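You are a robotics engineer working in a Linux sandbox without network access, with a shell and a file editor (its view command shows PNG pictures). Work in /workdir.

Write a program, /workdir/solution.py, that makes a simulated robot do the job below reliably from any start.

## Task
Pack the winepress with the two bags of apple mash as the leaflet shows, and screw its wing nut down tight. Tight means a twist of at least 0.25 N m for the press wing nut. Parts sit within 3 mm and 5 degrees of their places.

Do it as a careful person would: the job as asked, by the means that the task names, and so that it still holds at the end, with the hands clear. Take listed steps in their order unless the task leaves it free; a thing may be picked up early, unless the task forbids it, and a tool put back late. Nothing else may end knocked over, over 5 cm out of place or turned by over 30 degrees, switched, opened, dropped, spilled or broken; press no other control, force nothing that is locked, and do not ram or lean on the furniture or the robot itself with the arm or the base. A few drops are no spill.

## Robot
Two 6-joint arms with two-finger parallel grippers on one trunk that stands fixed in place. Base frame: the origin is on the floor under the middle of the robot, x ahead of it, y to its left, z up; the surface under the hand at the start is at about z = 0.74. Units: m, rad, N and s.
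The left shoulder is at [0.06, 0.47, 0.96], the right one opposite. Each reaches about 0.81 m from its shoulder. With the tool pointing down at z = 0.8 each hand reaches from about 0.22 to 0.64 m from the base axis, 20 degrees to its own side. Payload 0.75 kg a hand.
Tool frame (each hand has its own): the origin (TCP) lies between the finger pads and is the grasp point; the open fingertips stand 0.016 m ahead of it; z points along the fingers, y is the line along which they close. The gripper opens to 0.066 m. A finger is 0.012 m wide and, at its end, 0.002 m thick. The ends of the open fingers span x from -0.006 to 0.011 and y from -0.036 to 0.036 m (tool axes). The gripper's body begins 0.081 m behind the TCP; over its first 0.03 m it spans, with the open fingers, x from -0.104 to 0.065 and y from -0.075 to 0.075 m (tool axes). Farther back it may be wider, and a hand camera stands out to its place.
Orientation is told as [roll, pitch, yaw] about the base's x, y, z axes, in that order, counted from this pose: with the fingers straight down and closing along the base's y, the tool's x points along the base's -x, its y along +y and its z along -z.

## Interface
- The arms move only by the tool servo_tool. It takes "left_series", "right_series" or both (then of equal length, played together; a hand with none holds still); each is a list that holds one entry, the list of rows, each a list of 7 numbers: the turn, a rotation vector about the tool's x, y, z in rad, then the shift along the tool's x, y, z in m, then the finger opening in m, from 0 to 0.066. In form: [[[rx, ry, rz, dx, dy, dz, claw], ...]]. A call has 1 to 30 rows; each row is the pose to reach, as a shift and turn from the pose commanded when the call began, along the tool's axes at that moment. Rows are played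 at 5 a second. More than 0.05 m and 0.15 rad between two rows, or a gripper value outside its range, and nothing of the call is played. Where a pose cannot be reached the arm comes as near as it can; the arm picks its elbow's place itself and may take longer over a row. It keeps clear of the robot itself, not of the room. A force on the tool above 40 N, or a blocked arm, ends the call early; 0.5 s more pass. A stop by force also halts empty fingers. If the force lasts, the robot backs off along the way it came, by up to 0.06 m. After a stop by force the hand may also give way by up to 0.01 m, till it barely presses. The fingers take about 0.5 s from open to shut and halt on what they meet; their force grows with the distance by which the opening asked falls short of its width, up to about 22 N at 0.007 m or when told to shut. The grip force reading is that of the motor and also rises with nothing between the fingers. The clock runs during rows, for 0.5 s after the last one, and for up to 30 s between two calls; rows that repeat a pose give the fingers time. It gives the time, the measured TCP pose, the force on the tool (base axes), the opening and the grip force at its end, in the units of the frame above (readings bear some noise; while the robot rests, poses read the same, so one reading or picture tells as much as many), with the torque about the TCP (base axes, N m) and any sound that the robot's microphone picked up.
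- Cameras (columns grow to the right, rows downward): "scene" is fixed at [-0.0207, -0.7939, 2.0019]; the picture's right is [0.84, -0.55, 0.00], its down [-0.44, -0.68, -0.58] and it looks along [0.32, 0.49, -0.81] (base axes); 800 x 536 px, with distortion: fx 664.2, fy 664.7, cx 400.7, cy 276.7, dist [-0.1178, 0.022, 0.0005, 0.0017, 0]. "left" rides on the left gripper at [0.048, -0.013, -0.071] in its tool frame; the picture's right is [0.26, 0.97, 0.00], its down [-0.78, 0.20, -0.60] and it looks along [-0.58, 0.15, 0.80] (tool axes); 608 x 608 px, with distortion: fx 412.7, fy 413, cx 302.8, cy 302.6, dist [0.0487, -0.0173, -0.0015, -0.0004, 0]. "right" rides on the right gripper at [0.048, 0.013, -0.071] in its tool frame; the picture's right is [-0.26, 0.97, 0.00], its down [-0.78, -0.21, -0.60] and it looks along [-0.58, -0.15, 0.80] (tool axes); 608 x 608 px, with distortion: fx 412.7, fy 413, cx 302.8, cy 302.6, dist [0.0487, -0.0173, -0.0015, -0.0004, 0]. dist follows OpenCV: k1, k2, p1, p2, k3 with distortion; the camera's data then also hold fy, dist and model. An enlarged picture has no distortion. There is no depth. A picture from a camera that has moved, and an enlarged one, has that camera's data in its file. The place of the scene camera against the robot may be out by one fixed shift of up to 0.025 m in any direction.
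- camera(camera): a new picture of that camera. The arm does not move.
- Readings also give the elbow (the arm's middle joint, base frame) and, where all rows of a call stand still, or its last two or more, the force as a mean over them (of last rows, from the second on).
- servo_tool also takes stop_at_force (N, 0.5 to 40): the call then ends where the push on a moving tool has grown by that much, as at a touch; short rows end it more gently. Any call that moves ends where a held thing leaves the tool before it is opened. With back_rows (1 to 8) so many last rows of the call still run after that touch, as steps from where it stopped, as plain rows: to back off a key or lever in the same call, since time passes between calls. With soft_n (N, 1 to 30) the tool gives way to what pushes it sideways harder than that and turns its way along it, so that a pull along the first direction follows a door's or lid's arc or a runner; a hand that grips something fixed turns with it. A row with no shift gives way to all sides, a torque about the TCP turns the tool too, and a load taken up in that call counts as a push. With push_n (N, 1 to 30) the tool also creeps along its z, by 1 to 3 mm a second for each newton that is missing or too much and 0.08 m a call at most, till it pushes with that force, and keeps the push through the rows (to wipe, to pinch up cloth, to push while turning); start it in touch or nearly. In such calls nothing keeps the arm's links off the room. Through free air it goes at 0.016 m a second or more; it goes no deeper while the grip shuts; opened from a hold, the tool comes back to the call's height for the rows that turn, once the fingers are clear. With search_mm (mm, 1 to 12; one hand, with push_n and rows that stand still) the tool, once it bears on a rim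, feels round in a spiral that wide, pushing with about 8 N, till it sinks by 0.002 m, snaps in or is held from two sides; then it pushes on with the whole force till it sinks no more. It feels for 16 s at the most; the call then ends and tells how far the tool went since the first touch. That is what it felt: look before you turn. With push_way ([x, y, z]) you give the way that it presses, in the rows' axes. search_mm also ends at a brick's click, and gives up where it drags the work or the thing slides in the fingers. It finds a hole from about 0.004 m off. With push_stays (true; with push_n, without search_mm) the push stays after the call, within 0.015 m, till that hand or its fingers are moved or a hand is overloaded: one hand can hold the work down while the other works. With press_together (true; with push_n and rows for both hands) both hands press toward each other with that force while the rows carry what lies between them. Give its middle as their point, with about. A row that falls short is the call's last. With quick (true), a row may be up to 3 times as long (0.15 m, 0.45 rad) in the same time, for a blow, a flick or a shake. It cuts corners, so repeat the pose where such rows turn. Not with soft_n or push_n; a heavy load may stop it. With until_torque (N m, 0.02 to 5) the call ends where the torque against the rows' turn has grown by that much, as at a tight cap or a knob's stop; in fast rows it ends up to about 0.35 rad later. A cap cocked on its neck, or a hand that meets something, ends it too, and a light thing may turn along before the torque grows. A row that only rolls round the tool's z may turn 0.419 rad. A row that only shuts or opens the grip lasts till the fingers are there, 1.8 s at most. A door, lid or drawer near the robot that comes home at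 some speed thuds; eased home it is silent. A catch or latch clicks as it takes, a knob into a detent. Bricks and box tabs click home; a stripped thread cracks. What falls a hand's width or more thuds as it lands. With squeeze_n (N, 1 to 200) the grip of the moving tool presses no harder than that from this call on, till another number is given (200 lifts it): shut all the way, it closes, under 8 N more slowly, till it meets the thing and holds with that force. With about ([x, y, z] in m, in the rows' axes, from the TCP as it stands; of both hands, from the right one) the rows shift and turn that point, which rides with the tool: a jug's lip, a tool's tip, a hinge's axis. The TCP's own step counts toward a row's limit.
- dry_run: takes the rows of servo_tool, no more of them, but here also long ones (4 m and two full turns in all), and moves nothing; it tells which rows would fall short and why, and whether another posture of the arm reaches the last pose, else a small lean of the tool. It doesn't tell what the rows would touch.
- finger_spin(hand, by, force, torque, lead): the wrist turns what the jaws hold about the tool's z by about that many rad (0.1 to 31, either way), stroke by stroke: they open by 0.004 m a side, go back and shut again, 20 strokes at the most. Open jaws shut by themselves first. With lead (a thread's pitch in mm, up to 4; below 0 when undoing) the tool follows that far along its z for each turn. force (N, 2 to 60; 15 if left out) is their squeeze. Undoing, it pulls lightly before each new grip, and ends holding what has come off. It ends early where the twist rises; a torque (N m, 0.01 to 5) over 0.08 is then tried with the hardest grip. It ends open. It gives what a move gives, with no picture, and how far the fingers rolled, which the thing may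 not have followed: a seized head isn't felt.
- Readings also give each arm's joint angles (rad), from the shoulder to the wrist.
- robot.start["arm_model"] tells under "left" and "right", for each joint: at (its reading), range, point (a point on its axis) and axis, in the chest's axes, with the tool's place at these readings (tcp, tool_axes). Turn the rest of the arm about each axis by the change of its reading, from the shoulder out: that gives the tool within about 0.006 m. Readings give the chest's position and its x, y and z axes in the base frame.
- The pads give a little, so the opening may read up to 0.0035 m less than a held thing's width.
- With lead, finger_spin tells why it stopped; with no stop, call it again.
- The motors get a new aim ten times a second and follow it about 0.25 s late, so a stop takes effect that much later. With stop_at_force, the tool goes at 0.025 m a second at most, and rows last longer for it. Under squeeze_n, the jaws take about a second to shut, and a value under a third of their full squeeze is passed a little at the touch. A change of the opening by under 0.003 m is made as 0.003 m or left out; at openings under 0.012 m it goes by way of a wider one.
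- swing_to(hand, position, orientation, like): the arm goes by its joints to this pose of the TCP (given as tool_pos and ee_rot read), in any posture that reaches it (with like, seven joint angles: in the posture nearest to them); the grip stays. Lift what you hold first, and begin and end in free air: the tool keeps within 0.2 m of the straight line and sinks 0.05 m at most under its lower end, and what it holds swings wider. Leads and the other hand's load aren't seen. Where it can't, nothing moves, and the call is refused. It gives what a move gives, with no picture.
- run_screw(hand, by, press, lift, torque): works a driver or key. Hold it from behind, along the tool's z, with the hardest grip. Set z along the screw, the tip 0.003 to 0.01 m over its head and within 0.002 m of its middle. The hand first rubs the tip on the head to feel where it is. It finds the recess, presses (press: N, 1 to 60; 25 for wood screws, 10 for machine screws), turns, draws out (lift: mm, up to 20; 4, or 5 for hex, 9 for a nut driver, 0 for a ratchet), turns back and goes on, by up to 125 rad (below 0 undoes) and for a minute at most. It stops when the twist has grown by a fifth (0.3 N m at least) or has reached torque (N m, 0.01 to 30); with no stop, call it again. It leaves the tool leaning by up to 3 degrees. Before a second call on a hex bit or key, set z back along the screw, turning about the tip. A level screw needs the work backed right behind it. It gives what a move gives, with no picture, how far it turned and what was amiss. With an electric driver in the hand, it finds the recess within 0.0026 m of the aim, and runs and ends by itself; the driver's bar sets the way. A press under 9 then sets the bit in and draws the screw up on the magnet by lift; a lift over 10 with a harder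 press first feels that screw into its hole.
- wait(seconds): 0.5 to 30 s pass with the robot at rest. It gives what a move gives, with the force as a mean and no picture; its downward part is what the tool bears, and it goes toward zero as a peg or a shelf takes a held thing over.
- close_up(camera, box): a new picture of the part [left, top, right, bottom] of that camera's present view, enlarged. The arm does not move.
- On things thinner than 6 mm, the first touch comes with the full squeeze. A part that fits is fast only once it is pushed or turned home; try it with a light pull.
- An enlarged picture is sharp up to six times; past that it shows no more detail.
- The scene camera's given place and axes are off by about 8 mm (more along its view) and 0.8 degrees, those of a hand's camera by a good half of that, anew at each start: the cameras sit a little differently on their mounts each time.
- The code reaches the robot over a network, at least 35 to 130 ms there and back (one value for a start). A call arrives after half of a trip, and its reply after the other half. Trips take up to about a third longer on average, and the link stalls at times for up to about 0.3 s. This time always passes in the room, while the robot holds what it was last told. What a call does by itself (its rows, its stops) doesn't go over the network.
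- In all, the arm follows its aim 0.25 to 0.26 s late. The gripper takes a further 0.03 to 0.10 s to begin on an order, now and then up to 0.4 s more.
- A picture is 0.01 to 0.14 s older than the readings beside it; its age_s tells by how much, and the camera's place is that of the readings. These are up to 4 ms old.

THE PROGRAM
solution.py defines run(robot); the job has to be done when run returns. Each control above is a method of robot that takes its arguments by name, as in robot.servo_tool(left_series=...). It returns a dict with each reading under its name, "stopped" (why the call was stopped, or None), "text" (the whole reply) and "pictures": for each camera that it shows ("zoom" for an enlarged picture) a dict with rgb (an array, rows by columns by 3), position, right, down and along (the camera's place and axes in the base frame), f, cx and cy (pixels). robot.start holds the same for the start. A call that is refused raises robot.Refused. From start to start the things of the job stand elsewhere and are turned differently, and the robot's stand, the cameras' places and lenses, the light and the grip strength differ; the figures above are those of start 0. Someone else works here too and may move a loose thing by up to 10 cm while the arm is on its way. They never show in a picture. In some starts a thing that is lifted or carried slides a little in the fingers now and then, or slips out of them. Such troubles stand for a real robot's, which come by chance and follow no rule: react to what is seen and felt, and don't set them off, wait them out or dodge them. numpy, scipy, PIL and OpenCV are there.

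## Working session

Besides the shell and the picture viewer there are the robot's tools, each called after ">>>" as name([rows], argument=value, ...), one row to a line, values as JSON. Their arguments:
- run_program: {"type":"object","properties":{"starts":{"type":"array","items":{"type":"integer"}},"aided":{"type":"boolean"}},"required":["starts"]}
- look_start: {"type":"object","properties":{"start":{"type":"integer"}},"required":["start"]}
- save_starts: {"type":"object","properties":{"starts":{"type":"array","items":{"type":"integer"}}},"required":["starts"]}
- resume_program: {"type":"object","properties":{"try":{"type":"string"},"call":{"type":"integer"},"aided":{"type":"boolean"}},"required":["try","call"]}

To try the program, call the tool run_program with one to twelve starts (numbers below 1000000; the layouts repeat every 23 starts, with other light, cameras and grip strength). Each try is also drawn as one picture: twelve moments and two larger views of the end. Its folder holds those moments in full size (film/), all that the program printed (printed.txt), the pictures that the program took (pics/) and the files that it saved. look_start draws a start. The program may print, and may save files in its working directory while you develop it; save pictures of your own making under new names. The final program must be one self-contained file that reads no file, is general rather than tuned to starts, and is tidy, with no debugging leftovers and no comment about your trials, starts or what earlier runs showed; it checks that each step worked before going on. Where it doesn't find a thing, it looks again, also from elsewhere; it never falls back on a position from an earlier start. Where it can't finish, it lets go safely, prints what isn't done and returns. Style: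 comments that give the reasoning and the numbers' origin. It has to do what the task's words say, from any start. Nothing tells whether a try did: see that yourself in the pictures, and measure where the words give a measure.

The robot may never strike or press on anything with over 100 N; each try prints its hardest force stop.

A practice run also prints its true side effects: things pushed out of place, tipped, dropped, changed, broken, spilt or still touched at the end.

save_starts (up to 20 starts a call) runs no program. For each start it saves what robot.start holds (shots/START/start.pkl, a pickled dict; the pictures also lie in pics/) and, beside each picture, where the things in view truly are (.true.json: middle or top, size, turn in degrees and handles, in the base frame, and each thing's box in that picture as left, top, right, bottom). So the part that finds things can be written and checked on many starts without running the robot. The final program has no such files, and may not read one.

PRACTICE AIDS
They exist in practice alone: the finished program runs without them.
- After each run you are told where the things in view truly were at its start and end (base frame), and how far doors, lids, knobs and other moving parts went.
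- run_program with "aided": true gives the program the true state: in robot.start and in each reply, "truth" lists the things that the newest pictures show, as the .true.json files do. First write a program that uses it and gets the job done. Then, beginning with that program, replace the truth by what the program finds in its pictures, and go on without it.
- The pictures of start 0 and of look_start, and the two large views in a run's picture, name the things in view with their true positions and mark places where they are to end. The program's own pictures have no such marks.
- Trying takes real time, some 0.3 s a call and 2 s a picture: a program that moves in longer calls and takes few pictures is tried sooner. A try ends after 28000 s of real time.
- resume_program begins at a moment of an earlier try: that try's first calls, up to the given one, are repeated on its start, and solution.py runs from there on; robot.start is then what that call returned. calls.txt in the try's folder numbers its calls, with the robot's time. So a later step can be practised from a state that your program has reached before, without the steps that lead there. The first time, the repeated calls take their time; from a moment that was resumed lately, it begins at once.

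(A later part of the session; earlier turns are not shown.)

```bash
cd /workdir && cat src/60_room.py src/65_plan.py
```

```text
# ---------------------------------------------------------------- keeping clear

WIDE = 16 * MM                      # berth on the way from one spot to another
SNUG = 1.2 * MM                     # least gap beside a finger that pictures guide
LEVERS = np.array([0.5, 0.5, 0.35, 0.15, 0.2, 0.08])    # roughly how far the hand goes for each joint's radian


def to_segment(points, a, b):
    along = b - a
    share = ((points - a) * along).sum(-1, keepdims=True) / ((along * along).sum(-1, keepdims=True) + 1e-12)
    return norm(points - a - np.clip(share, 0, 1) * along)


def carry(tools, points):
    return (points @ np.swapaxes(tools[:, :3, :3], 1, 2) + tools[:, None, :3, 3]).astype(np.float32)


def gaps_to(points, bodies, far):
    """For points [pose, point, xyz]: each pose's least distance from the bodies, up to `far`."""
    gap, centres = np.full(points.shape[:2], far), points.mean(1)
    spans = norm(points - centres[:, None]).max(1)
    for body in bodies:
        shape = body.shape
        close = np.flatnonzero(norm(centres - apply(body.pose, shape.middle)) < spans + shape.radius + far)
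        local = (points[close] - body.pose[:3, 3].astype(np.float32)) @ body.pose[:3, :3].astype(np.float32)
        rows, columns = np.nonzero((abs(local - shape.middle) < shape.half + far).all(2))
        for part in (slice(k, k + 8000) for k in range(0, len(rows), 8000)):
            cells = close[rows[part]], columns[part]
            gap[cells] = np.minimum(gap[cells], shape.distance(local[rows[part], columns[part]]))
    return gap.min(1)


class Room:
    """Everything that one arm must not touch: bodies, the table, the walls and the robot itself."""

    def __init__(self, arm, bodies, area):
        self.arm, self.bodies, self.area = arm, bodies, area

    def gaps(self, points, bodies, far):
        x, y, z = np.moveaxis(points, -1, 0)
        # Walls stand behind and to the left of the table; the robot's plinth is 0.09 higher than it.
        room = np.minimum.reduce([z - TABLE, self.area[1] - x, np.maximum(self.area[3] + 0.02 - y, 0.2 - x),
                                  np.maximum(z - TABLE - 0.09, x - 0.2)])
        return np.minimum(room.min(1), gaps_to(points, bodies, far))

    def clearance(self, q, opening, grip=None, shape=None, between_fingers=(), fine=True, far=WIDE + 2 * MM):
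        """The least gap for each posture. The hand's body and the arm, which pictures don't guide,
        count as fatter than they are. `shape` rides in the hand at the pose `grip`."""
        arm, spacing = self.arm, (4 if fine else 9) * MM
        elbow, wrist, tools = forward(q + arm.errors[:6])
        elbow, wrist, tools = apply(arm.base, elbow), apply(arm.base, wrist), arm.base @ tools
        points = [part[side].cloud(step_size) + (0, side * opening / 2, 0) for side in (1, -1)
                  for part, step_size in ((FINGER_TIPS, spacing), (FINGERS, 2 * spacing))]
        if shape is not None:
            points.append(apply(grip, shape.cloud(9 * MM)))
        limbs = np.stack([*np.linspace(elbow, wrist, 9), wrist + 0.04 * tools[:, :3, 2]], 1)
        everything = self.bodies + list(between_fingers)
        fingers = carry(tools, np.vstack(points))
        gap = [self.gaps(fingers, self.bodies, far), np.where(gaps_to(fingers, between_fingers, MM) > 0, far, -far),
               self.gaps(carry(tools, arm.palm.cloud(14 * MM)), everything, far + 6 * MM) - 6 * MM,
               self.gaps(limbs.astype(np.float32), everything, far + 0.042) - 0.042]
        hand = carry(tools, np.vstack([arm.palm.cloud(30 * MM), *(p[::6] for p in points)]))
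        shoulder = arm.base[:3, 3]
        for a, b, radius in ((shoulder - 0.2 * UP, shoulder, 0.09), (shoulder, elbow[:, None], 0.05)):
            gap.append(to_segment(hand, a, b).min(1) - radius)
        # The housing behind the hand swings close to the forearm; that gap is known well.
        housing = carry(tools, arm.palm.pieces[2])
        gap.append(np.where(to_segment(housing, elbow[:, None], wrist[:, None]).min(1) > 0.036, far, -far))
        return np.min(gap, 0)

    def waypoints(self, ends, count, chance):
        """Postures near either end or on the way between: the hand raised, drawn aside and turned.
        Most of them keep upright what is upright at the ends."""
        share = np.clip(chance.uniform(-0.8, 1.8, (count, 1)), 0, 1)
        q, ups = ends[0] + share * (ends[1] - ends[0]), self.arm.tool(ends)[:, 2, :3]
        tools = self.arm.tool(q)
        up = np.einsum("nij,nj->ni", tools[:, :3, :3], unit(ups[0] + share * (ups[1] - ups[0])))
        shifts = chance.normal(0, 0.4, (count, 3)) + 0.7 * UP - 0.3 * tools[:, :3, 2]
        shifts[::4, 2] = 0                      # for a way out from under something
        shifts *= 0.02 + 0.26 * chance.random((count, 1)) ** 2
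        swings = chance.normal(0, 1.5, (count, 3)) * norm(shifts)[:, None] * (chance.random((count, 3)) ** 3 + UP)
        rots = (Rotation.from_rotvec(swings) * Rotation.from_rotvec(np.cross(up, UP))).as_matrix() @ tools[:, :3, :3]
        others = self.arm.joints(pose(tools[:, :3, 3] + shifts, rots))
        return others[reachable(others) & (abs(others - q).max(1) < 1.3)]

    def nearby(self, path, count, size, chance):
        """Postures scattered about a path, most of them lower than it."""
        fine = between(path, 0.02)
        tools = self.arm.tool(fine[chance.integers(len(fine), size=count)])
        swings = Rotation.from_rotvec(chance.normal(0, size, (count, 3)) * (1, 1, 4)).as_matrix()
        others = self.arm.joints(pose(tools[:, :3, 3] + size * (chance.normal(0, 0.7, (count, 3)) - 0.6 * UP), swings @ tools[:, :3, :3]))
        return others[reachable(others)]

    def leg_costs(self, nodes):
        """For each two nodes, of which the first two are the ends: the length of the leg between them.
        With a load it counts the more, the more that tips and the farther it would fall."""
        arm, lengths = self.arm, norm((nodes[:, None] - nodes) * LEVERS)
        if not arm.load:
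            return lengths + 0.03
        risk, ups = 1, arm.tool(nodes[:2])[:, 2, :3]
        for share in (0.12, 0.37):
            tools = arm.tool(nodes[:, None] + share * (nodes - nodes[:, None]))
            x, _, z = np.moveaxis((tools @ np.r_[apply(arm.grip, arm.load.shape.middle), 1])[..., :3], -1, 0)
            part = (norm(tools[..., 2, :3] - ups.mean(0)) / (12 * DEG)) ** 2
            part += (z - TABLE) / 0.04 * (1 + 4 * np.exp(np.minimum(self.area[0] - x, 0.03) / 0.04))
            risk = risk + (part + part.T) / 4
        return lengths * risk / 4 + 0.04

    def route(self, goal, berth=WIDE):
        """Straight legs in joint space from the arm's present goal to another."""
        arm, ends, chance = self.arm, np.array([self.arm.goal, goal]), np.random.default_rng(0)
        load = (arm.grip, arm.load.shape) if arm.load else (None, None)
        opening, end_tools = arm.width if arm.load else arm.opening, arm.tool(ends)
        end_gaps = self.clearance(ends, opening, *load, fine=False, far=berth)
        end_gaps = np.minimum(end_gaps - MM, 0.6 * end_gaps)

        def clear(q):
            # Near either end the gap need only grow from what it is there. Elsewhere empty
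            # fingers stay above the tallest loose part, wherever that may have been put.
            tools = arm.tool(q)
            away = norm(tools[:, None, :3, 3] - end_tools[:, :3, 3]) + 0.06 * norm(norm(tools[:, None, :3, :3] - end_tools[:, :3, :3]))
            floor = np.minimum((end_tools[:, 2, 3] - 0.004 + 0.3 * away).min(1), TABLE + 0.12)
            good = tools[:, 2, 3] > (TABLE if arm.load else floor)
            need = np.minimum((end_gaps + 0.12 * away).min(1), berth)
            for part in np.array_split(np.flatnonzero(good), good.sum() // 64 + 1) if good.any() else ():
                good[part] = self.clearance(q[part], opening, *load, fine=False, far=berth + 2 * MM) >= need[part]
            return good

        def cheapest_way(nodes, tries):
            """(cost, path) through the nodes. A leg is checked only once the best way uses it,
            and a snag on it also counts against the legs near it."""
            @lru_cache(None)
            def snag(a, b):
                for spacing in (0.15, 0.025):
                    leg = between(nodes[[a, b]], spacing)
                    hits = leg[~clear(leg)]
                    if len(hits):
                        return hits[len(hits) // 2]

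            nodes = np.vstack([ends, nodes[clear(nodes)]])
            plain = self.leg_costs(nodes)
            cost = plain.copy()
            for _ in range(tries):
                before, stops = dijkstra(cost, indices=0, return_predecessors=True)[1], [1]
                while stops[0] > 0:
                    stops.insert(0, before[stops[0]])
                if stops[0] < 0:
                    break
                leg = next((leg for leg in zip(stops, stops[1:]) if snag(*leg) is not None), None)
                if leg is None:
                    return plain[stops[:-1], stops[1:]].sum(), nodes[stops]
                miss = to_segment(snag(*leg) * LEVERS, nodes[:, None] * LEVERS, nodes * LEVERS)
                cost += 0.3 * np.exp(-(miss / 0.03) ** 2)
                cost[leg] = np.inf
            return np.inf, None

        for count in (100, 250, 400, 400):
            best = cheapest_way(self.waypoints(ends, count, chance), count // 2)
            if best[0] < np.inf:
                for size in (0.06, 0.04, 0.025) if arm.load else ():
                    other = cheapest_way(np.vstack([best[1][1:-1], self.nearby(best[1], 150, size, chance)]), 30)
                    best = min(best, other, key=lambda way: way[0])
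                return best[1][1:]
            berth *= 1 if count < 400 else 0.6
        raise Trouble(f"no clear way for the {arm.name} arm")


# ---------------------------------------------------------------- choosing grasps

LOOK = 70 * MM                      # the hand looks at a part from this far back along its fingers
LIFT = 18 * MM
ROOMY, NARROW = 14 * MM, 5 * MM     # how much wider than a part the fingers open, with and without room


def backed(tools, by):
    return tools @ flat(z=-by)


def strain(arm, tools, reserve=0.0):
    """What it costs the arm to take up all of these poses [pose, grasp]: nothing well inside its
    range, more with a nearly straight elbow or wrist, where friction tells most, and inf beyond."""
    q = arm.joints(np.array(tools))
    cost = (np.maximum(1.1 - q[..., 2], 0) / 0.4) ** 2 + (np.maximum(0.6 - q[..., 4], 0) / 0.35) ** 2
    cost += (np.maximum(0.8 - q[..., 2], 0) / 0.12) ** 2
    cost += (np.maximum(abs(q[..., 5]) - 2.6, 0) / 0.3) ** 2 + (np.maximum(q[..., 4] - 1.8, 0) / 0.3) ** 2
    steady = abs(np.diff(q, axis=0)).max(-1).max(0) < 1.5
    return np.where(reachable(q, reserve).all(0) & steady, cost.max(0), np.inf)


def tightness(gap):
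    return np.inf if gap < 0 else 4 * max(1 - gap / (5 * MM), 0) ** 2 + 6 * (gap < SNUG)


def lift_of(kind):
    return LIFT + (24 * MM if kind is PINS else 0)      # a pin's prongs have to leave their holes


def leaning(tools, most):
    """What it costs that the hand leans: the part pivots sooner, and a camera that gets down to the
    level of the fingertips sees little. It stands 30 degrees off the fingers, towards the tool's x."""
    lean, sight = (np.arccos(np.clip(-tools[..., 2, :3] @ way, -1, 1)) for way in (UP, (-0.5, 0, 0.87)))
    return np.where(lean < most, 0.7 * (lean / (40 * DEG)) ** 2 + (np.maximum(sight - 55 * DEG, 0) / (18 * DEG)) ** 2, np.inf)


def pick_strain(arm, kind, tools):
    return strain(arm, [backed(tools, LOOK), tools, shifted(tools, lift_of(kind) * UP)]) + leaning(tools, 90 * DEG)


def place_strain(arm, place, turned_by, grasps, reserve=0.0):
    tools = [place.target(turned_by, out, up) @ grasps for out, up in (*place.kind.way, (0, 0))]
    twists = (15 * DEG, 30 * DEG, 45 * DEG) if place.kind is NUTS else ()       # to start its thread
    tools += [place.target(turned_by - twist) @ grasps for twist in twists]
    return strain(arm, tools + [backed(tools[-1], LOOK)], reserve) + leaning(tools[0], (62 + 12 * reserve) * DEG)


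def reach_gap(room, kind, at, grasp, opening):
    """The least gap as open fingers go to or come from a part at this pose."""
    q = room.arm.joints(np.array([backed(at @ grasp, by) for by in (0, 0.012, 0.03, 0.05, LOOK)]))
    return room.clearance(q, min(opening, WIDE_OPEN), between_fingers=[Body(kind.shape, at)], far=6 * MM).min()


def place_gap(room, place, turned_by, grasp, width):
    kind = place.kind
    tools = np.array([place.target(turned_by, out, up) @ grasp for out, up in (*kind.way, (0, 0))])
    gap = room.clearance(between(room.arm.joints(tools), 0.04), width, far=6 * MM).min()
    return gap if gap < -2 * MM else min(gap, reach_gap(room, kind, place.target(turned_by), grasp, width + NARROW))


def cheapest(offers, surcharge, tries=150):
    """The (cost, offer) with the least sum of its known cost and a surcharge that is slow to work out."""
    best = np.inf, None
    for cost, *offer in sorted(offers, key=lambda o: o[0])[:tries]:
        if cost >= best[0]:
            break
        best = min(best, (cost + surcharge(*offer), offer), key=lambda b: b[0])
    return best


class Planner:
    """Weighs the ways of bringing one of some things to one of some places."""

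    def __init__(self, bench, things, places):
        self.bench, self.things, self.places, self.kind = bench, things, places, places[0].kind
        self.place_cost, self.pick_cost = lru_cache(None)(self.place_cost), lru_cache(None)(self.pick_cost)
        # For each arm and grasp that can serve a place: (cost, arm, grasp's number, place, turn).
        self.endings, self.meant = [], None
        for arm in bench.arms:
            for place in places:
                for turned_by in place.turns:
                    costs = self.kind.costs + place_strain(arm, place, turned_by, self.kind.grasps)
                    self.endings += [(costs[k], arm, k, place, turned_by) for k in np.flatnonzero((costs < np.inf) & self.kind.true)]

    def place_cost(self, arm, k, place, turned_by):
        room = self.bench.room(arm, [t for t in self.things if t.place is place or t is arm.load])
        return tightness(place_gap(room, place, turned_by, self.kind.grasps[k], self.kind.widths[k]))

    def pick_cost(self, arm, k, thing):
        room, kind = self.bench.room(arm, [thing]), self.kind
        return tightness(reach_gap(room, kind, thing.pose, kind.grasps[k], kind.widths[k] + NARROW + 2 * MM))

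    def pick(self, patient):
        """(arm, grasp's number, thing): for one move if that is cheap, else for the first of two,
        between which the part is set down nearer to the press or changes hands. The part and its
        place are chosen so that the next part can still reach the other place."""
        kind = self.kind
        strains = {(arm, thing): np.where(kind.usual | (not thing.upright), pick_strain(arm, kind, thing.pose @ kind.grasps), np.inf)
                   for arm in self.bench.arms for thing in self.things}

        def surcharge(arm, k, thing, place, turned_by):
            cost = self.place_cost(arm, k, place, turned_by)
            return cost if cost == np.inf else cost + self.pick_cost(arm, k, thing)

        taken = {thing.place for thing in self.things}
        moves = {(thing, place): cheapest([(cost + 0.5 * strains[arm, thing][k], arm, k, thing, place, turned_by)
                                           for cost, arm, k, to, turned_by in self.endings if to is place], surcharge, tries=250)
                 for thing in self.things for place in self.places if thing.place is place or place not in taken and not thing.place}
        cheap = {pair: cost for pair, (cost, _) in moves.items() if cost < (np.inf if patient else 12)}
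        if cheap:
            pair = min(cheap, key=lambda pair: 1.1 * cheap[pair] + min([20] + [cheap[p] for p in cheap if not {*p} & {*pair}]))
            self.meant = pair[1]
            return moves[pair][1][:3]
        resting = np.min([leaning(pose(rot=rest) @ kind.grasps, 70 * DEG) for rest in kind.rests], 0).clip(0, 5)
        offers = [(kind.costs[k] + resting[k] + 0.5 * costs[k], arm, k, thing)
                  for (arm, thing), costs in strains.items() for k in np.flatnonzero(costs < np.inf)]
        return cheapest(offers, self.pick_cost, tries=600)[1]

    def place(self, arm):
        """(place, turn) for the part as it now lies in the hand, or None."""
        grasp, room = inv(arm.grip), self.bench.room(arm, [arm.load])
        taken = {thing.place for thing in self.things if thing is not arm.load}
        offers = [(place_strain(arm, place, turned_by, grasp[None], 0.6)[0] + 5 * (place is not self.meant), place, turned_by)
                  for place in self.places if place not in taken for turned_by in place.turns]
        return cheapest(offers, lambda place, turned_by: tightness(place_gap(room, place, turned_by, grasp, arm.width) + 2 * MM))[1]

    def free_spots(self, arm, attitude):
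        """Poses on the table, with their costs, at which this hand can set its load down in that attitude."""
        kind, area = self.kind, self.bench.area
        x, y, yaw = (v.ravel() for v in np.meshgrid(np.arange(area[0] + 0.04, 0.66, 0.02), np.arange(-0.45, 0.45, 0.02),
                                                    np.arange(24) * 15 * DEG))
        # Where the fingertips reach lower than the part, it is let go that much above the table.
        tips = np.vstack([apply(tip.pose, tip.shape.corners) for tip in arm.fingers(inv(arm.grip), FINGER_TIPS, width=arm.width + ROOMY)])
        foot = np.r_[(attitude @ kind.shape.middle)[:2], min((kind.shape.corners @ attitude[2]).min(), (tips @ attitude[2]).min() - 3 * MM)]
        poses = pose(np.c_[x, y, np.full(x.size, TABLE)], about(2, yaw)) @ pose(-foot, attitude)
        costs = pick_strain(arm, kind, poses @ inv(arm.grip))
        costs += 2 * norm(poses[:, :2, 3] - arm.load.pose[:2, 3]) + 3 * norm(poses[:, :2, 3] - self.bench.press.pose[:2, 3])
        poses, costs = poses[costs < np.inf], costs[costs < np.inf]
        for points in (kind.shape.cloud(30 * MM)[::4], kind.shape.cloud(14 * MM)):
            spread = carry(poses, points)
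            free = (spread[..., 0].min(1) > area[0] + 0.02) & (gaps_to(spread, self.bench.bodies([arm.load]), 0.012) > 0.01)
            poses, costs = poses[free], costs[free]
        # There has to be room above too: under the dish a part would fit, but not the hand.
        roomy = norm(carry(poses, kind.shape.middle[None])[:, 0, :2] - self.bench.press.pose[:2, 3]) > 0.13
        return poses[roomy], costs[roomy]

    def stopover(self, arm, attitude):
        """A free spot where the held part can be set down and taken up again for its place. Failing
        that, the one most easily reached, from where it can be moved on once more; or None."""
        kind, room, (poses, down) = self.kind, self.bench.room(arm), self.free_spots(arm, attitude)

        @lru_cache(None)
        def set_down(n):
            return tightness(reach_gap(room, kind, poses[n], inv(arm.grip), arm.width + ROOMY))

        def surcharge(n, taker, k):
            if set_down(n) == np.inf:
                return np.inf
            opening = kind.widths[k] + ROOMY
            return set_down(n) + tightness(reach_gap(self.bench.room(taker, [arm.load]), kind, poses[n], kind.grasps[k], opening))

        onward, served = [], 0
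        for cost, taker, k, place, turned_by in sorted(self.endings, key=lambda ending: ending[0]):
            if served == 20 or attitude[2, 2] > 0.9 and not kind.usual[k] or not len(poses):
                continue
            costs = cost + down + pick_strain(taker, kind, poses @ kind.grasps[k])
            if (costs < np.inf).any() and self.place_cost(taker, k, place, turned_by) < np.inf:
                costs += self.place_cost(taker, k, place, turned_by)
                onward += [(costs[n], n, taker, k) for n in np.argsort(costs)[:120:4] if costs[n] < np.inf]
                served += 1
        nearer = [(down[n], n) for n in np.argsort(down)[::7]]
        offer = cheapest(onward, surcharge, tries=400)[1] or cheapest(nearer, set_down, tries=400)[1]
        return offer and poses[offer[0]]

    def meeting(self, giver):
        """(pose in mid-air, grasp's number) for the other hand to take the part over, or None.
        Best is a grasp with which it can go on to a place; else one with which it can stand it up."""
        kind, taker, chance = self.kind, self.bench.other(giver), np.random.default_rng(0)
        spots = chance.uniform((0.24, -0.12, TABLE + 0.16), (0.5, 0.12, TABLE + 0.5), (12000, 3))
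        given = pose(spots, Rotation.from_quat(chance.normal(size=(len(spots), 4))).as_matrix())
        giving = strain(giver, [given, backed(given, LOOK)]) + 5 * (spots[:, 2] - TABLE)
        given, giving = given[giving < np.inf], giving[giving < np.inf]
        poses, onward = given @ giver.grip, np.where(kind.usual & kind.true, kind.costs + 12, np.inf)
        for cost, arm, k, place, turned_by in sorted(self.endings, key=lambda ending: ending[0])[:300]:
            if arm is taker and kind.usual[k]:
                onward[k] = min(onward[k], cost + self.place_cost(arm, k, place, turned_by))
        onward += leaning(kind.grasps, 90 * DEG)

        def surcharge(n, k):
            cost = 0
            for arm, grasp, width, other, tool in ((taker, kind.grasps[k], kind.widths[k], giver, given[n]),
                                                   (giver, inv(giver.grip), giver.width, taker, poses[n] @ kind.grasps[k])):
                hand = other.bodies(other.joints(tool), kind.widths[k] if other is taker else None)
                room = Room(arm, self.bench.bodies([giver.load]) + hand, self.bench.area)
                cost += 2 * tightness(reach_gap(room, kind, poses[n], grasp, width + NARROW + 2 * MM) - MM)
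            return cost

        offers = []
        for k in np.flatnonzero(onward < np.inf):
            taken = poses @ kind.grasps[k]
            costs = onward[k] + giving + strain(taker, [backed(taken, LOOK), taken])
            offers += [(costs[n], n, k) for n in np.argsort(costs)[:9:4] if costs[n] < np.inf]
        offer = cheapest(offers, surcharge, tries=600)[1]
        return offer and (poses[offer[0]], offer[1])
```

```bash
cd /workdir && cat src/75_crank.py src/25_parts.py dev/hook.py dev/off.py
```

```text
# ---------------------------------------------------------------- screwing the nut down

WING = 24.9 * MM                    # height of the wings' axis above the nut's underside
LEVER = 42 * MM                     # where the finger pushes a wing: just inside its knob
PITCH = 1.8 * MM                    # of the spindle's thread
SEAT = TABLE + 206 * MM             # top of the upper blocks
STROKE_END = 60 * DEG               # a stroke runs from 60 degrees before the near side to 120 after it
TIGHT = 0.40                        # N m: well over the 0.25 asked, and short of dragging the blocks round


class Crank:
    """Turns the nut by pushing a wing round with the shut fingertips, half a turn at a stroke and
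    always on the side towards the arm. The press is too far off for a hand to stand upright over
    it, but this way the hand may lean. `way` is 1 to screw down and -1 to undo; angles count from
    the far side of the spindle and fall as the finger goes on."""

    def __init__(self, bench, nut, way):
        self.bench, self.nut, self.way, self.height = bench, nut, way, nut.pose[2, 3]
        self.axis, offers = bench.press.pose[:3, 3] * (1, 1, 0), []
        for arm in bench.arms:
            self.heading = np.arctan2(*(self.axis - arm.base[:3, 3])[1::-1])
            for lean in np.arange(0, 53, 4):
                for roll in np.arange(0, 360, 45):
                    self.rot = about(2, self.heading) @ about(1, -lean * DEG) @ DOWN @ about(2, roll * DEG)
                    tools = self.tools(STROKE_END + np.arange(-1, 16) * 15 * DEG)
                    tools = np.vstack([tools, backed(tools[::-1], 50 * MM)])
                    cost = strain(arm, tools[:, None])[0] + (lean / 30) ** 2 + abs(arm.joints(tools)[0, 5]) / 10
                    if cost < np.inf and carry(tools, arm.palm.corners)[..., 2].min() > self.height + 20 * MM:
                        offers.append((cost, arm, self.rot, self.heading))
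        if not offers:
            raise Trouble("no hand reaches round the wing nut")
        _, self.arm, self.rot, self.heading = min(offers, key=lambda offer: offer[0])
        self.idle = []              # (angle, twist read) while the nut runs freely: the arm's own friction

    def wing(self, angles):
        """The direction of a wing at these angles, and the way back along its path."""
        axes = about(2, self.heading + self.way * np.asarray(angles))
        return axes[..., 0], self.way * axes[..., 1]

    def tools(self, angles):
        """The tool's poses that touch a wing at these angles from behind, 12 mm from the tip.
        There the wing's axis and the fingers' are 12 mm apart."""
        out = self.wing(angles)[0]
        touch = self.axis + LEVER * out + (self.height + WING) * UP - self.way * 12 * MM * unit(np.cross(self.rot[:, 2], out))
        return pose(touch - self.rot @ (PAD[0], 0, 2 * MM), self.rot)

    def see_nut(self, angles):
        """Find the nut's height and turn, from above both ends of the stroke."""
        bench, arm, nut, views = self.bench, self.arm, self.nut, []
        for angle in angles:
            bench.travel(arm, arm.joints(backed(self.tools(STROKE_END + angle), 70 * MM)))
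            views += bench.views_of_press(arm, nut)
        results = []
        for yaw in np.arange(9) * 20 * DEG:
            nut.expect(flat(*self.axis[:2], self.height, yaw), spread_of(0.5, 3, 0.5, 10))
            results.append((np.prod(support(fit(views, [nut], (10, 4, 1.5)), nut)), nut.pose))
        nut.expect(max(results, key=lambda result: result[0])[1])
        self.height = nut.pose[2, 3]
        if support(fit(views, [nut], (1.5,)), nut)[1] < 0.55:
            bench.lose(nut)
            raise Trouble("the wing nut is not seen on the spindle")

    def begin(self):
        self.bench.park(self.bench.other(self.arm))
        self.arm.opening = 0
        self.see_nut((0, np.pi))
        self.engage()

    def finish(self):
        self.disengage()
        self.see_nut((np.pi, 0))

    def engage(self):
        """Come down well behind the wing that is next."""
        arm, wing = self.arm, self.way * (yaw_of(self.nut.pose) - self.heading)
        self.angle = STROKE_END + (wing - STROKE_END - 10 * DEG) % np.pi + 45 * DEG
        arm.slide_to(backed(self.tools(self.angle), 50 * MM), 0.5)
        arm.slide_to(self.tools(self.angle), 0.25, free=False)
        self.advance(30 * DEG)

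    def disengage(self):
        self.arm.slide_to(self.tools(self.angle + 25 * DEG), 0.15, free=False)
        self.arm.slide_to(backed(self.arm.tool(self.arm.goal), 50 * MM), 0.4)

    def advance(self, by, force=0.0, **options):
        """Move the finger on from where it is, with `force` on top. Returns how far it went."""
        arm, before = self.arm, self.angle
        path = arm.joints(self.tools(np.linspace(before, before - by, int(by / (8 * DEG)) + 2)[1:]))
        arm.follow(path - force * jacobian(path[-1]).T @ self.wing(before - by)[1] / STIFFNESS, 0.2, free=False, **options)
        angles = before + np.arange(-by / DEG - 20, 20, 0.25) * DEG
        self.angle = angles[norm((self.tools(angles) - arm.tool())[:, :3, 3]).argmin()]
        return before - self.angle

    def push(self, by, force=0.0, **options):
        """Push the wing on, beginning a new stroke if need be. Returns how far it went, and the twist read."""
        if self.angle < STROKE_END + 5 * DEG:
            self.disengage()
            self.engage()
        went = self.advance(min(by, self.angle - STROKE_END + 5 * DEG), force, **options)
        self.height = max(self.height - self.way * PITCH * went / (2 * np.pi), SEAT)
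        self.nut.expect(flat(*self.axis[:2], self.height, self.heading + self.way * self.angle))
        return went, LEVER * self.arm.force @ self.wing(self.angle)[1]

    def edge_on(self):
        """Go on in steps so short that the arm can't strip the thread, pushing harder by degrees
        where the nut holds back. Yields how far each went, and the twist less the arm's friction."""
        force = 0.0
        for _ in range(240):
            went, twist = self.push(6 * DEG, force)
            nearby = [idle for angle, idle in self.idle if abs(angle - self.angle) < 25 * DEG]
            yield went, twist - np.clip(np.median(nearby or [0.2]), 0.1, 0.3)
            force = force + 1.5 if went < 3.5 * DEG else max(force - 1.5 * (went > 6 * DEG), 0)
            if force > 30:
                raise Trouble("the finger is stuck at the wing nut")
        raise Trouble("the wing nut does not come tight")

    def screw_down(self):
        self.begin()
        # Till the last turn the steps are long, with a stop in case the pile is higher than it should be.
        while self.height > SEAT + 1.2 * PITCH:
            _, twist = self.push(40 * DEG, stop_at_force=15)
            self.idle.append((self.angle, twist))
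        twist = next(twist for went, twist in self.edge_on() if twist > TIGHT and went < 6 * DEG)
        self.finish()
        if self.height > SEAT + 3 * MM:
            raise Trouble("the wing nut is held up above the blocks")
        return twist

    def undo(self, height):
        self.begin()
        loose = self.height + PITCH / 6
        next(step for step in self.edge_on() if self.height > loose)
        while self.height < height:
            self.push(40 * DEG, stop_at_force=15)
        self.finish()


# ---------------------------------------------------------------- the things (mm, measured in pictures)

def press_shape():
    """Origin on the table under the spindle, the spout towards -x, the rib along y. Pieces reach
    into one another, because a hollow corner shows only as a soft shadow and makes a poor edge."""
    rib = [[(-1.5, y, 51), (1.5, y, 51), (1.5, y, 67.5), (0, y, 72), (-1.5, y, 67.5)] for y in (-80, 80)]
    pieces = [(RED, lathe([(83.5, 49.5), (88, 56)], 24)), (RED, lathe([(55, 51), (55, 60.5), (52.1, 64)], 40)),
              (RED, rib), (BLACK, lathe([(6.7, 55), (6.7, 226.5), (5, 228.6)], 16))]
    pieces += [(RED, rings) for rings in hoop([(85, 70), (90, 70), (90, 57), (85, 51)], 0, 2 * np.pi, 48)]
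    leg = [box(88, 100, -8.1, 8.1, 5.5, 0)[0], box(51, 74, -8.1, 8.1, 49.5, 0)[0]]
    for angle in (0, 120 * DEG, -120 * DEG):
        pieces += [(RED, turned(rings, (0, 0, angle))) for rings in (box(84.8, 121.3, -12.4, 12.4, 0, 5.5), leg)]
    return Shape(pieces + [(RED, box(-108, -89, -5.5, 5.5, 47, 54.5)), (RED, box(-115.5, -107, -5.5, 5.5, 37.5, 48.5))])


def bag_shape():
    """As for all half-round parts: origin under the middle of the arc, which bulges along x."""
    levels = ((46.5, 12.8, 0), (51.5, 11, 6.2), (52.2, 9.9, 59.6), (50, 11.5, 65.5), (44, 13.9, 68.3))
    return Shape([(CLOTH, [[(x, 0.98 * y, z) for x, y in segment(r, cut, 15)] for r, cut, z in levels])])


def basket_shape():
    pieces = [(WOOD, turned(box(57.4, 65, -9.1, 9.1, 0, 89.6), (0, 0, a))) for a in STAVES]
    for low, high in ((15.8, 30), (72, 86)):
        band = [(65.9, low), (67.5, low), (67.5, high), (65.9, high)]
        pieces += [(RED, rings) for rings in hoop(band, -85.8 * DEG, 85.8 * DEG, 16)]
    return Shape(pieces + [(RED, lathe([(6.85, 70), (6.85, 90)], 16, SOCKET[0], side * SOCKET[1])) for side in (1, -1)])


def board_shape():
    wing = [(2, 8.7)] + arc(55.1, 9.1 * DEG, 87.9 * DEG, 9)
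    outlines = wing, [(x, -y) for x, y in wing], [(9, 8.7), (9, -8.7)] + arc(55.1, -9.1 * DEG, 9.1 * DEG, 3)
    return Shape([(BROWN, prism(outline, 0, 13.3)) for outline in outlines]
                 + [(BROWN, box(19.6, 37.2, -38.9, 38.9, 13.3, 29.3))])


def pin_shape():
    """Origin under the head, which is wide along x; the two prongs hang below."""
    head = [(-15.8, 0), (15.8, 0), (15.8, 16.7), (12, 19.9), (-12, 19.9), (-15.8, 16.7)]
    return Shape([(BLACK, [[(x, y, z) for x, z in head] for y in (-3.7, 3.7)])]
                 + [(BLACK, lathe([(2.2, -24), (2.2, 0)], 12, side * SOCKET[0], 0)) for side in (1, -1)])


def nut_shape():
    """Origin under the flange, the wings along x."""
    pieces = [lathe([(34.1, 0), (34.1, 3.8), (15.5, 7.1)], 32), lathe([(15.5, 7.1), (15.5, 33.6)], 24)]
    for profile in ([(5.4, 10), (5.4, 47)], [(5.4, 46), (7.9, 51.4), (8, 57), (4, 61)]):
        pieces += [turned(lathe(profile, 12), (0, side * np.pi / 2, 0)) + (0, 0, 24.9) for side in (1, -1)]
    return Shape([(BLACK, rings) for rings in pieces])


def finger_pieces(side, fat=0.0):
    """In the tool's axes, with the gripping face at y = 0, and fatter all round if asked."""
    levels = ((-1.3, 8.7, 0, 1.7, 14), (-15.3, 16.3, 3.9, 19.5, -25), (-25, 22, 6, 24, -52))
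    rings = np.array([box(x0 - fat, x1 + fat, y0 - fat, y1 + fat, z + fat, 0)[0]
                      for x0, x1, y0, y1, z in levels]) * (1, side, 1)
    return [(BLACK, rings[:2]), (BLACK, rings[1:]), (BLACK, np.array(box(-25, 31, 6, 24, -74, -42)) * (1, side, 1))]


def palm_shape(side):
    """Rail, motor, the housing behind the hand and the hand camera on its stalk."""
    boxes = ((-21, 21, -75, 75, -100, -74), (-39, 22, -30, 30, -165, -86), (-114, -39, -26, 26, -142, -96),
             (21, 65, -13 * side - 13, -13 * side + 13, -96, -73))
    return Shape([(BLACK, box(*b)) for b in boxes])


@lru_cache
def limb_shape(length):
    return Shape([(BLACK, lathe([(42, -25), (42, length / MM + 25)], 8))])


STAVES = np.linspace(-75, 75, 8) * DEG
SOCKET = (10.8, 75.5)
PRESS, BAG, BASKET, BOARD, PIN, NUT = (press_shape(), bag_shape(), basket_shape(), board_shape(),
                                       pin_shape(), nut_shape())
BLOCK = Shape([(WOOD, box(-42.3, 42.3, -11.9, 11.9, 0.3, 21.5))])        # 85 x 24 x 22, less its rounded edges
HOLDER = Shape([(WOOD, box(-50, 50, -26, 26, 0, 30))])
FULL_HOLDER = Shape([(WOOD, box(-50, 50, -26, 26, 0, 30))] + [(BLACK, box(x - 4, x + 4, -16, 16, 30, 50)) for x in (26, -26)])
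HOLES = [flat(x * MM, 0, 30 * MM, np.pi / 2) for x in (26, -26)]      # where the pins stand in their holder
FINGERS, FAT_FINGERS = ({side: Shape(finger_pieces(side, fat)) for side in (1, -1)} for fat in (0.0, 1.2))
FINGER_TIPS, FINGER_ROOTS = ({side: Shape(finger_pieces(side)[part]) for side in (1, -1)} for part in (slice(1), slice(1, 3)))
# An A3 sheet that leans back by 30 degrees, in strips so that its slope shows in the height map.
LEAFLET = Shape([(PAPER, [box(x, 151, -210, 210, z, z)[0] for x, z in ((0.577 * low, low), (0.577 * low + 25, low + 43))])
                 for low in range(0, 257, 43)])


# ==== development hooks ====
import pickle, time, json, os, traceback
np.set_printoptions(precision=2, suppress=True, linewidth=200)
exec(open('/workdir/dev/util.py').read())
_PP = pickle.load(open('/workdir/dev/presses.pkl', 'rb'))
_START = int(os.getcwd().split('start')[-1].split('_')[0]) if 'start' in os.getcwd() else -1
class _D: n = 0; truth = []; bench = None; t = 0; calls = 0; t0 = time.time()
_log = open('log.txt', 'w')
def note(*a): print('[%d %.0f]' % (_D.calls, _D.t), *a, file=_log, flush=True)
class _Robot:
    def __init__(s, r): s.r = r; s.start = r.start; s.Refused = r.Refused
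    def __getattr__(s, name):
        def call(**k):
            _D.calls += 1
            try: rep = getattr(s.r, name)(**k)
            except s.Refused as e: note('REFUSED', name, str(e)[:300]); raise
            if 'truth' in rep and name in ('camera', 'close_up'): _D.truth = rep['truth']
            _D.t = rep.get('t', _D.t); _D.last = rep
            for line in rep.get('text', '').split('\n'):
                if any(w in line.lower() for w in ('sound', 'heard', 'thud', 'crack', 'click')): note('SOUND', line[:200])
            if rep.get('stopped'): note('STOPPED', name, rep['stopped'])
            return rep
        return call
def _to_world():
    p = _D.bench.press.pose
    return p @ inv(flat(*(_PP[_START % 23] if _START % 23 in _PP else np.round(p[:2, 3] / .05) * .05), TABLE))
def _err(thing, at=None):
    at = thing.pose if at is None else at
    c = [_to_world() @ true_pose(t)[1] for t in _D.truth if t['name'] in KIND and KIND[t['name']] is thing.shape]
    if not c: return '?'
    T = min(c, key=lambda T: norm(apply(T, thing.shape.middle) - apply(at, thing.shape.middle)))
    d = (apply(at, thing.shape.middle) - apply(T, thing.shape.middle)) @ T[:3, :3] / MM
    return '(%.1f %.1f %.1f | %.1f t%.1f)' % (*d, wrap(yaw_of(inv(T) @ at), thing.kind.period) / DEG, np.arccos(min(at[2, 2], 1)) / DEG)
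_fit = fit
def fit(views, bodies, reaches=(12, 5)):
    every = _fit(views, bodies, reaches); _D.n += 1
    cv2.imwrite('f%04d.jpg' % _D.n, draw(every[-1]) if len(every) != 2 else tile([draw(l) for l in every], 2), [cv2.IMWRITE_JPEG_QUALITY, 85]); _D.every = every
    return every
def after(cls, name):
    def deco(f):
        orig = getattr(cls, name)
        def wrapped(*a, **k):
            r = orig(*a, **k); f(r, *a, **k); return r
        setattr(cls, name, wrapped)
    return deco
_binit = Bench.__init__
def _init(s, robot): _D.bench = s; _binit(s, robot if isinstance(robot, _Robot) else _Robot(robot))
Bench.__init__ = _init
@after(Bench, 'find_parts')
def _(r, b, *a, **k):
    note('survey f%d press' % _D.n, b.press.pose[:2, 3], '%.1f' % (yaw_of(b.press.pose) / DEG), 'area', b.area, 'cpu %.0f' % time.process_time(), 'missing', [k.name for k in KINDS if b.missing(k)])
    for t in b.things: note('   ', t.kind.name, t.middle, _err(t))
@after(Bench, 'set_up')
def _(r, b):
    b.overview(); note('set up; errors', ' '.join(t.kind.name[:3] + _err(t) for t in b.things), 'area', b.area, 'cpu %.0f' % time.process_time())
@after(Packer, 'press_home')
def _(r, p, arm, target): note(' pressed', _dev(arm.load.pose, target, arm.load.shape), 'true', _true_dev(arm.load, target))
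@after(Packer, 'centre')
def _(r, p, arm, target): note(' centred', _dev(arm.load.pose, target, arm.load.shape), 'true', _true_dev(arm.load, target))
@after(Packer, 'set_straight')
def _(r, p, *a): note('SET STRAIGHT')
@after(Packer, 'take_off')
def _(r, p, t): note('TOOK OFF', t.kind.name)
@after(Bench, 'watch')
def _(r, b, arm, targets):
    o = b.other(arm); d = (o.tool() @ o.mount)[:3, 3] - apply(targets[-1], arm.load.shape.middle); note('  watch', o.watching, (d / MM).round())
@after(Bench, 'check_press')
def _(r, b): note('CHECKED')
@after(Bench, 'survey')
def _(r, b): note('survey done; missing', [k.name for k in KINDS if b.missing(k)], 'cpu %.0f' % time.process_time())
@after(Bench, 'lose')
def _(r, b, t): note('LOSE', t.kind.name, t.middle)
def _tru(kind, m):
    c = [t for t in _D.truth if KIND.get(t['name']) is kind.shape]
    if not c: return '?'
    t = min(c, key=lambda t: norm(apply(_to_world(), t['centre']) - m)); return '%s tilt %s' % (((m - apply(_to_world(), t['centre'])) / MM).round(), t.get('tilt'))
@after(Bench, 'look_round')
def _(views, b, spot, *a):
    note('EXAMINE', spot, len(views)); _D.n += 1
    if views: cv2.imwrite('e%04d.jpg' % _D.n, tile([v.rgb[..., ::-1].clip(0, 255).astype(np.uint8) for v in views], 3)); _dump('exam_%d.pkl' % _D.calls, (b, views, spot, _D.truth))
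@after(Bench, 'make_out')
def _(t, b, kind, views, spot):
    note('MADE OUT f%d' % _D.n, kind.name, t and '%s up %s err %s' % (t.middle, t.pose[2, :3], _tru(kind, t.middle)))
@after(Packer, 'set_down')
def _(r, p, arm, *a): note('SET DOWN', r)
@after(Packer, 'hand_over')
def _(r, p, arm, *a): note('HANDED OVER')
@after(Arm, 'calibrate')
def _(r, a):
    m = np.concatenate([l.match for l in _D.every])
    note('calib f%d' % _D.n, a.name, '%d %.2f' % (len(m), (m > .5).mean()), 'res', r.round(1), 'j', (a.errors[:6] / DEG).round(1), 'b', (a.errors[6:9] / MM).round(0), (a.errors[9:12] / DEG).round(1), 'm', (a.errors[12:15] / MM).round(1), (a.errors[15:] / DEG).round(1))
_tinit = Trouble.__init__
def _t(s, *a): note('TROUBLE f%d' % _D.n, *a); _tinit(s, *a)
Trouble.__init__ = _t
def _sup(*b): return '%d %.2f' % support(_D.every, *b)
def _dev(at, target, shape):
    d = inv(target) @ at
    return '<%.1f %.1f %.1f | %.1f %.1f %.1f>' % (*((apply(d, shape.middle) - shape.middle) / MM), *(turn_of(d[:3, :3]) / DEG))
def _true_dev(thing, target):
    c = [_to_world() @ true_pose(t)[1] for t in _D.truth if t['name'] in KIND and KIND[t['name']] is thing.shape]
    if not c: return '?'
    T = min(c, key=lambda T: norm(apply(T, thing.shape.middle) - apply(target, thing.shape.middle)))
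    if thing.kind.period < 4 and abs(wrap(yaw_of(inv(target) @ T))) > 1.6: T = T @ flat(yaw=np.pi)
    tt = min([t for t in _D.truth if t['name'] in KIND and KIND[t['name']] is thing.shape], key=lambda t: norm(apply(_to_world(), t['centre']) - apply(T, thing.shape.middle)))
    return _dev(T, target, thing.shape).replace('| 0.0 0.0', '|').replace('| -0.0 0.0', '|').replace('| 0.0 -0.0', '|').replace('| -0.0 -0.0', '|') + ('tilt%s' % tt['tilt'] if tt.get('tilt') else '')
_locate = Bench.locate
def _l(b, thing, views, *a):
    try: _locate(b, thing, views, *a)
    finally: note('  locate f%d' % _D.n, thing.kind.name, _sup(thing), 'err', _err(thing))
Bench.locate = _l
@after(Bench, 'views_of_press')
def _(r, b, arm, *a):
    m = _D.every[0].match; t = arm.tool()[:3, 3]
    _D.fixnote = 'f%d %d %.2f fix %s %.2f' % (_D.n, len(m), (m > .5).mean() if len(m) else 0, ((t - apply(inv(arm.fix), t)) / MM).round(1), norm(turn_of(arm.fix[:3, :3])) / DEG)
@after(Bench, 'see_load')
def _(r, b, arm, views):
    note('  load f%d' % _D.n, '%s %.2f' % (r, arm.grip_seen), 'slid', _dev(arm.grip, _D.lay, arm.load.shape), 'err', _err(arm.load), getattr(_D, 'fixnote', ''), 'w %.1f' % (arm.width / MM), 'F', arm.force); _D.fixnote = ''
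_squared = squared_up
def squared_up(*a): _D.lay = _squared(*a); return _D.lay
@after(Packer, 'guide')
def _(r, p, arm, target, *a): note(' guided' if r else ' CAUGHT', _dev(arm.load.pose, target, arm.load.shape), 'true', _true_dev(arm.load, target))
_inspect = Bench.inspect
def _i(b, t, views):
    try: return _inspect(b, t, views)
    finally:
        T = t.place.target(t.place.nearest_turn(t.pose))
        note('PUT f%d' % _D.n, t.kind.name, t.resting, _sup(t), _dev(t.pose, T, t.shape), 'TRUE', _true_dev(t, T), 'real %.0f' % (time.time() - _D.t0))
Bench.inspect = _i
def _nut(): return [(t['foot_top_z'][0], t['yaw'], t.get('tilt')) for t in _D.truth if 'nut' in t['name']]
@after(Crank, 'see_nut')
def _(r, c, *a): note('NUT f%d' % _D.n, c.arm.name, 'lean %.0f' % (np.arccos(-c.rot[2, 2]) / DEG), _sup(c.nut), 'z %.1f yaw %.0f' % ((c.height - TABLE) / MM, yaw_of(c.nut.pose) / DEG), _nut())
@after(Crank, 'push')
def _(r, c, by, force=0, **k): note('  crank %.0f F %.1f: angle %.0f went %.1f twist %.2f' % (by / DEG, force, c.angle / DEG, r[0] / DEG, r[1]), c.arm.force)
@after(Bench, 'undisturbed')
def _(r, b):
    if not r: note('TROUBLE disturbed')
@after(Planner, 'pick')
def _(r, p, *a, **k):
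    if r is None: return
    g = p.kind.grasps[r[1]]
    note('PICK', p.kind.name, r[0].name, r[2].middle, 'site', (apply(g, PAD) / MM).round(), 'lean %.0f' % (np.arccos(-(r[2].pose @ g)[2, 2]) / DEG), '' if p.kind.true[r[1]] else 'ROLL')

_D.moves = []
_follow = Arm.follow
def _f(a, path, pace=0.8, free=True, **k):
    q0 = a.q.copy(); _follow(a, path, pace, free, **k)
    _D.moves.append((a.name, q0, a.goal.copy(), inverse(inv(a.shoulder) @ a.sent), a.q.copy(), a.way.copy(), a.load and a.load.kind.name, free, a.force.copy(), _D.calls))
Arm.follow = _f
# ---- practice drops: the fingers are opened on the way
_INJECT = float(open('/workdir/dev/inject.txt').read()) * (2300 <= _START < 4600); _luck = np.random.default_rng(_START + 1000); _dropped = set()
_travel = Bench.travel
def _drop(b, arm, goal):
    arm.fix = np.eye(4); path = between([arm.goal, *b.room(arm, alone=False).route(goal)], 0.02); path = path[1:int(len(path) * _luck.uniform(.15, .85)) + 4]
    if len(path) > 6: arm.follow(path[:-5], .35)
    t = arm.tool(arm.goal); low = apply(t @ arm.grip, arm.load.shape.corners)[:, 2].min() - TABLE
    for _ in range(5 if _luck.random() < .6 else 0):
        line = arm.line(pose(t[:3, 3], turn(_luck.normal(0, .2, 3)) @ t[:3, :3]))
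        if line is not None and b.room(arm).clearance(line, arm.width, arm.grip, arm.load.shape).min() > .008: arm.follow(line[1:], .5); break
    note('INJECT', arm.load.kind.name, arm.tool()[:3, 3], 'above table %.0f' % (low / MM))
    arm.opening = min(arm.width + .004 + .008 * _luck.random(), WIDE_OPEN); arm.follow(path[-5:] - path[-6:][0] + arm.goal, .35)
    arm.anchored = False; raise Trouble('practice drop')
def _tr(b, arm, goal, *a):
    key = sum(t.place is not None for t in b.things)
    if arm.load and getattr(_D, 'drop_now', False): _D.drop_now = False; _drop(b, arm, goal)
    if arm.load and key not in _dropped:
        _dropped.add(key)
        if _luck.random() < _INJECT: _drop(b, arm, goal)
    _travel(b, arm, goal, *a)
Bench.travel = _tr
def drop_all(robot):
    b = Bench(robot); b.set_up(); P = Packer(b)
    for places in [b.steps[k] for k in (6, 4, 2, 3, 0, 1)]:
        for thing in [t for t in b.things if t.kind is places[0].kind][:2]:
            try:
                if thing not in b.things: continue
                P.planner = Planner(b, [thing], places); offer = P.planner.pick(False)
                if offer is None: continue
                P.take(*offer); _D.drop_now = True; P.deliver(offer[0])
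            except Trouble:
                _D.drop_now = False
                for _ in range(2):
                    try: P.recover(); break
                    except Trouble: pass
    checkpoint(P)
# ---- checkpoints
import io
def _globals():
    g = {}
    for k, v in list(globals().items()):
        if isinstance(v, (Shape, Kind)): g[k] = v
        if isinstance(v, type) and k[0] != '_': g[k] = v
    return g
def checkpoint(obj): _dump('state_%d.pkl' % _D.calls, obj); note('checkpoint', _D.calls)
def _dump(path, obj):
    names = {id(v): k for k, v in _globals().items()}
    class P(pickle.Pickler):
        def persistent_id(s, o): return 'robot' if isinstance(o, _Robot) else 'Planner' if isinstance(o, Planner) else names.get(id(o))
    with open(path, 'wb') as f: P(f).dump(obj)
def restore(path, robot):
    r = _Robot(robot); g = _globals()
    class U(pickle.Unpickler):
        def persistent_load(s, k): return r if k == 'robot' else g[k]
    _D.calls = int(path.split('_')[-1][:-4])
    o = U(open(path, 'rb')).load(); _D.bench = o[0] if isinstance(o, tuple) else getattr(o, 'bench', o)
    for a in _D.bench.arms: a.__dict__.setdefault('watching', False)
    return o
_D.views = []
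@after(Bench, 'look')
def _(view, b, arm, spot):
    _D.views.append(dict(call=_D.calls, arm=arm.name, q=arm.q.copy(), tool=inv(arm.fix) @ arm.tool(), mount=arm.mount, width=arm.width, view=view.camera, load=arm.load and arm.load.kind.name, grip=arm.grip, truth=_D.truth, other=b.other(arm).q.copy(),
                         press=b.press.pose, things=[(t.kind.name, t.pose, bool(t.place), t is arm.load) for t in b.things]))
def dump_views():
    pickle.dump(_D.moves, open('moves.pkl', 'wb'))
    for v in _D.views: v['view'] = getattr(v['view'], 'pose', v['view'])
    pickle.dump((_D.views, [(a.errors, a.given_mount, a.sightings) for a in _D.bench.arms]), open('views.pkl', 'wb'))
@after(Packer, 'next_move')
def _(r, p, *a): checkpoint(p)
@after(Packer, 'recover')
def _(r, p, *a): checkpoint(p)
@after(Packer, '__init__')
def _(r, p, *a): _D.packer = p; checkpoint(p)
_run = run
def run(robot):
    try:
        if robot.start.get('t', 0) > 1:
            P = _D.packer = restore(open('/workdir/dev/resume.txt').read().strip(), robot)
            try: P.pack()
            except Trouble as e: print('Stopping', e)
            P.stand_back(); P.report()
        elif _START >= 4600: drop_all(robot)
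        else: _run(robot)
        b = _D.bench; b.overview(); seen = list(_D.truth)
        for v in reversed(_D.views):
            seen += [t for t in v['truth'] if not any(t['name'] == u['name'] and norm(np.subtract(t['centre'], u['centre'])) < .012 for u in seen)]
        _D.truth = seen
        if seen: note('FINAL', ' '.join(t.kind.name[:3] + _true_dev(t, t.place.target(t.place.nearest_turn(t.pose))).replace('.0', '') for t in b.things if t.place))
    except Exception: note(traceback.format_exc())
    dump_views(); note('done real %.0f cpu %.0f' % (time.time() - _D.t0, time.process_time()))
# offline: load src + hook, restore a checkpoint
import os,sys,glob,time
os.environ['OPENBLAS_NUM_THREADS']='1'
os.makedirs('/tmp/off_start0',exist_ok=True); os.chdir('/tmp/off_start0')
for f in sorted(glob.glob('/workdir/src/*.py'))+['/workdir/dev/hook.py']: exec(compile(open(f).read(),f,'exec'))
class _Fake:
    start={}; Refused=Exception
def load(run,call): return restore(glob.glob('/workdir/runs/%s*/state_%d.pkl'%(run,call))[0],_Fake())
def desc(kind,k):
    g=kind.grasps[k]; return 'site%s z%s x%s'%((apply(g,PAD)/MM).round(),g[:3,2].round(2),g[:3,0].round(1))
```

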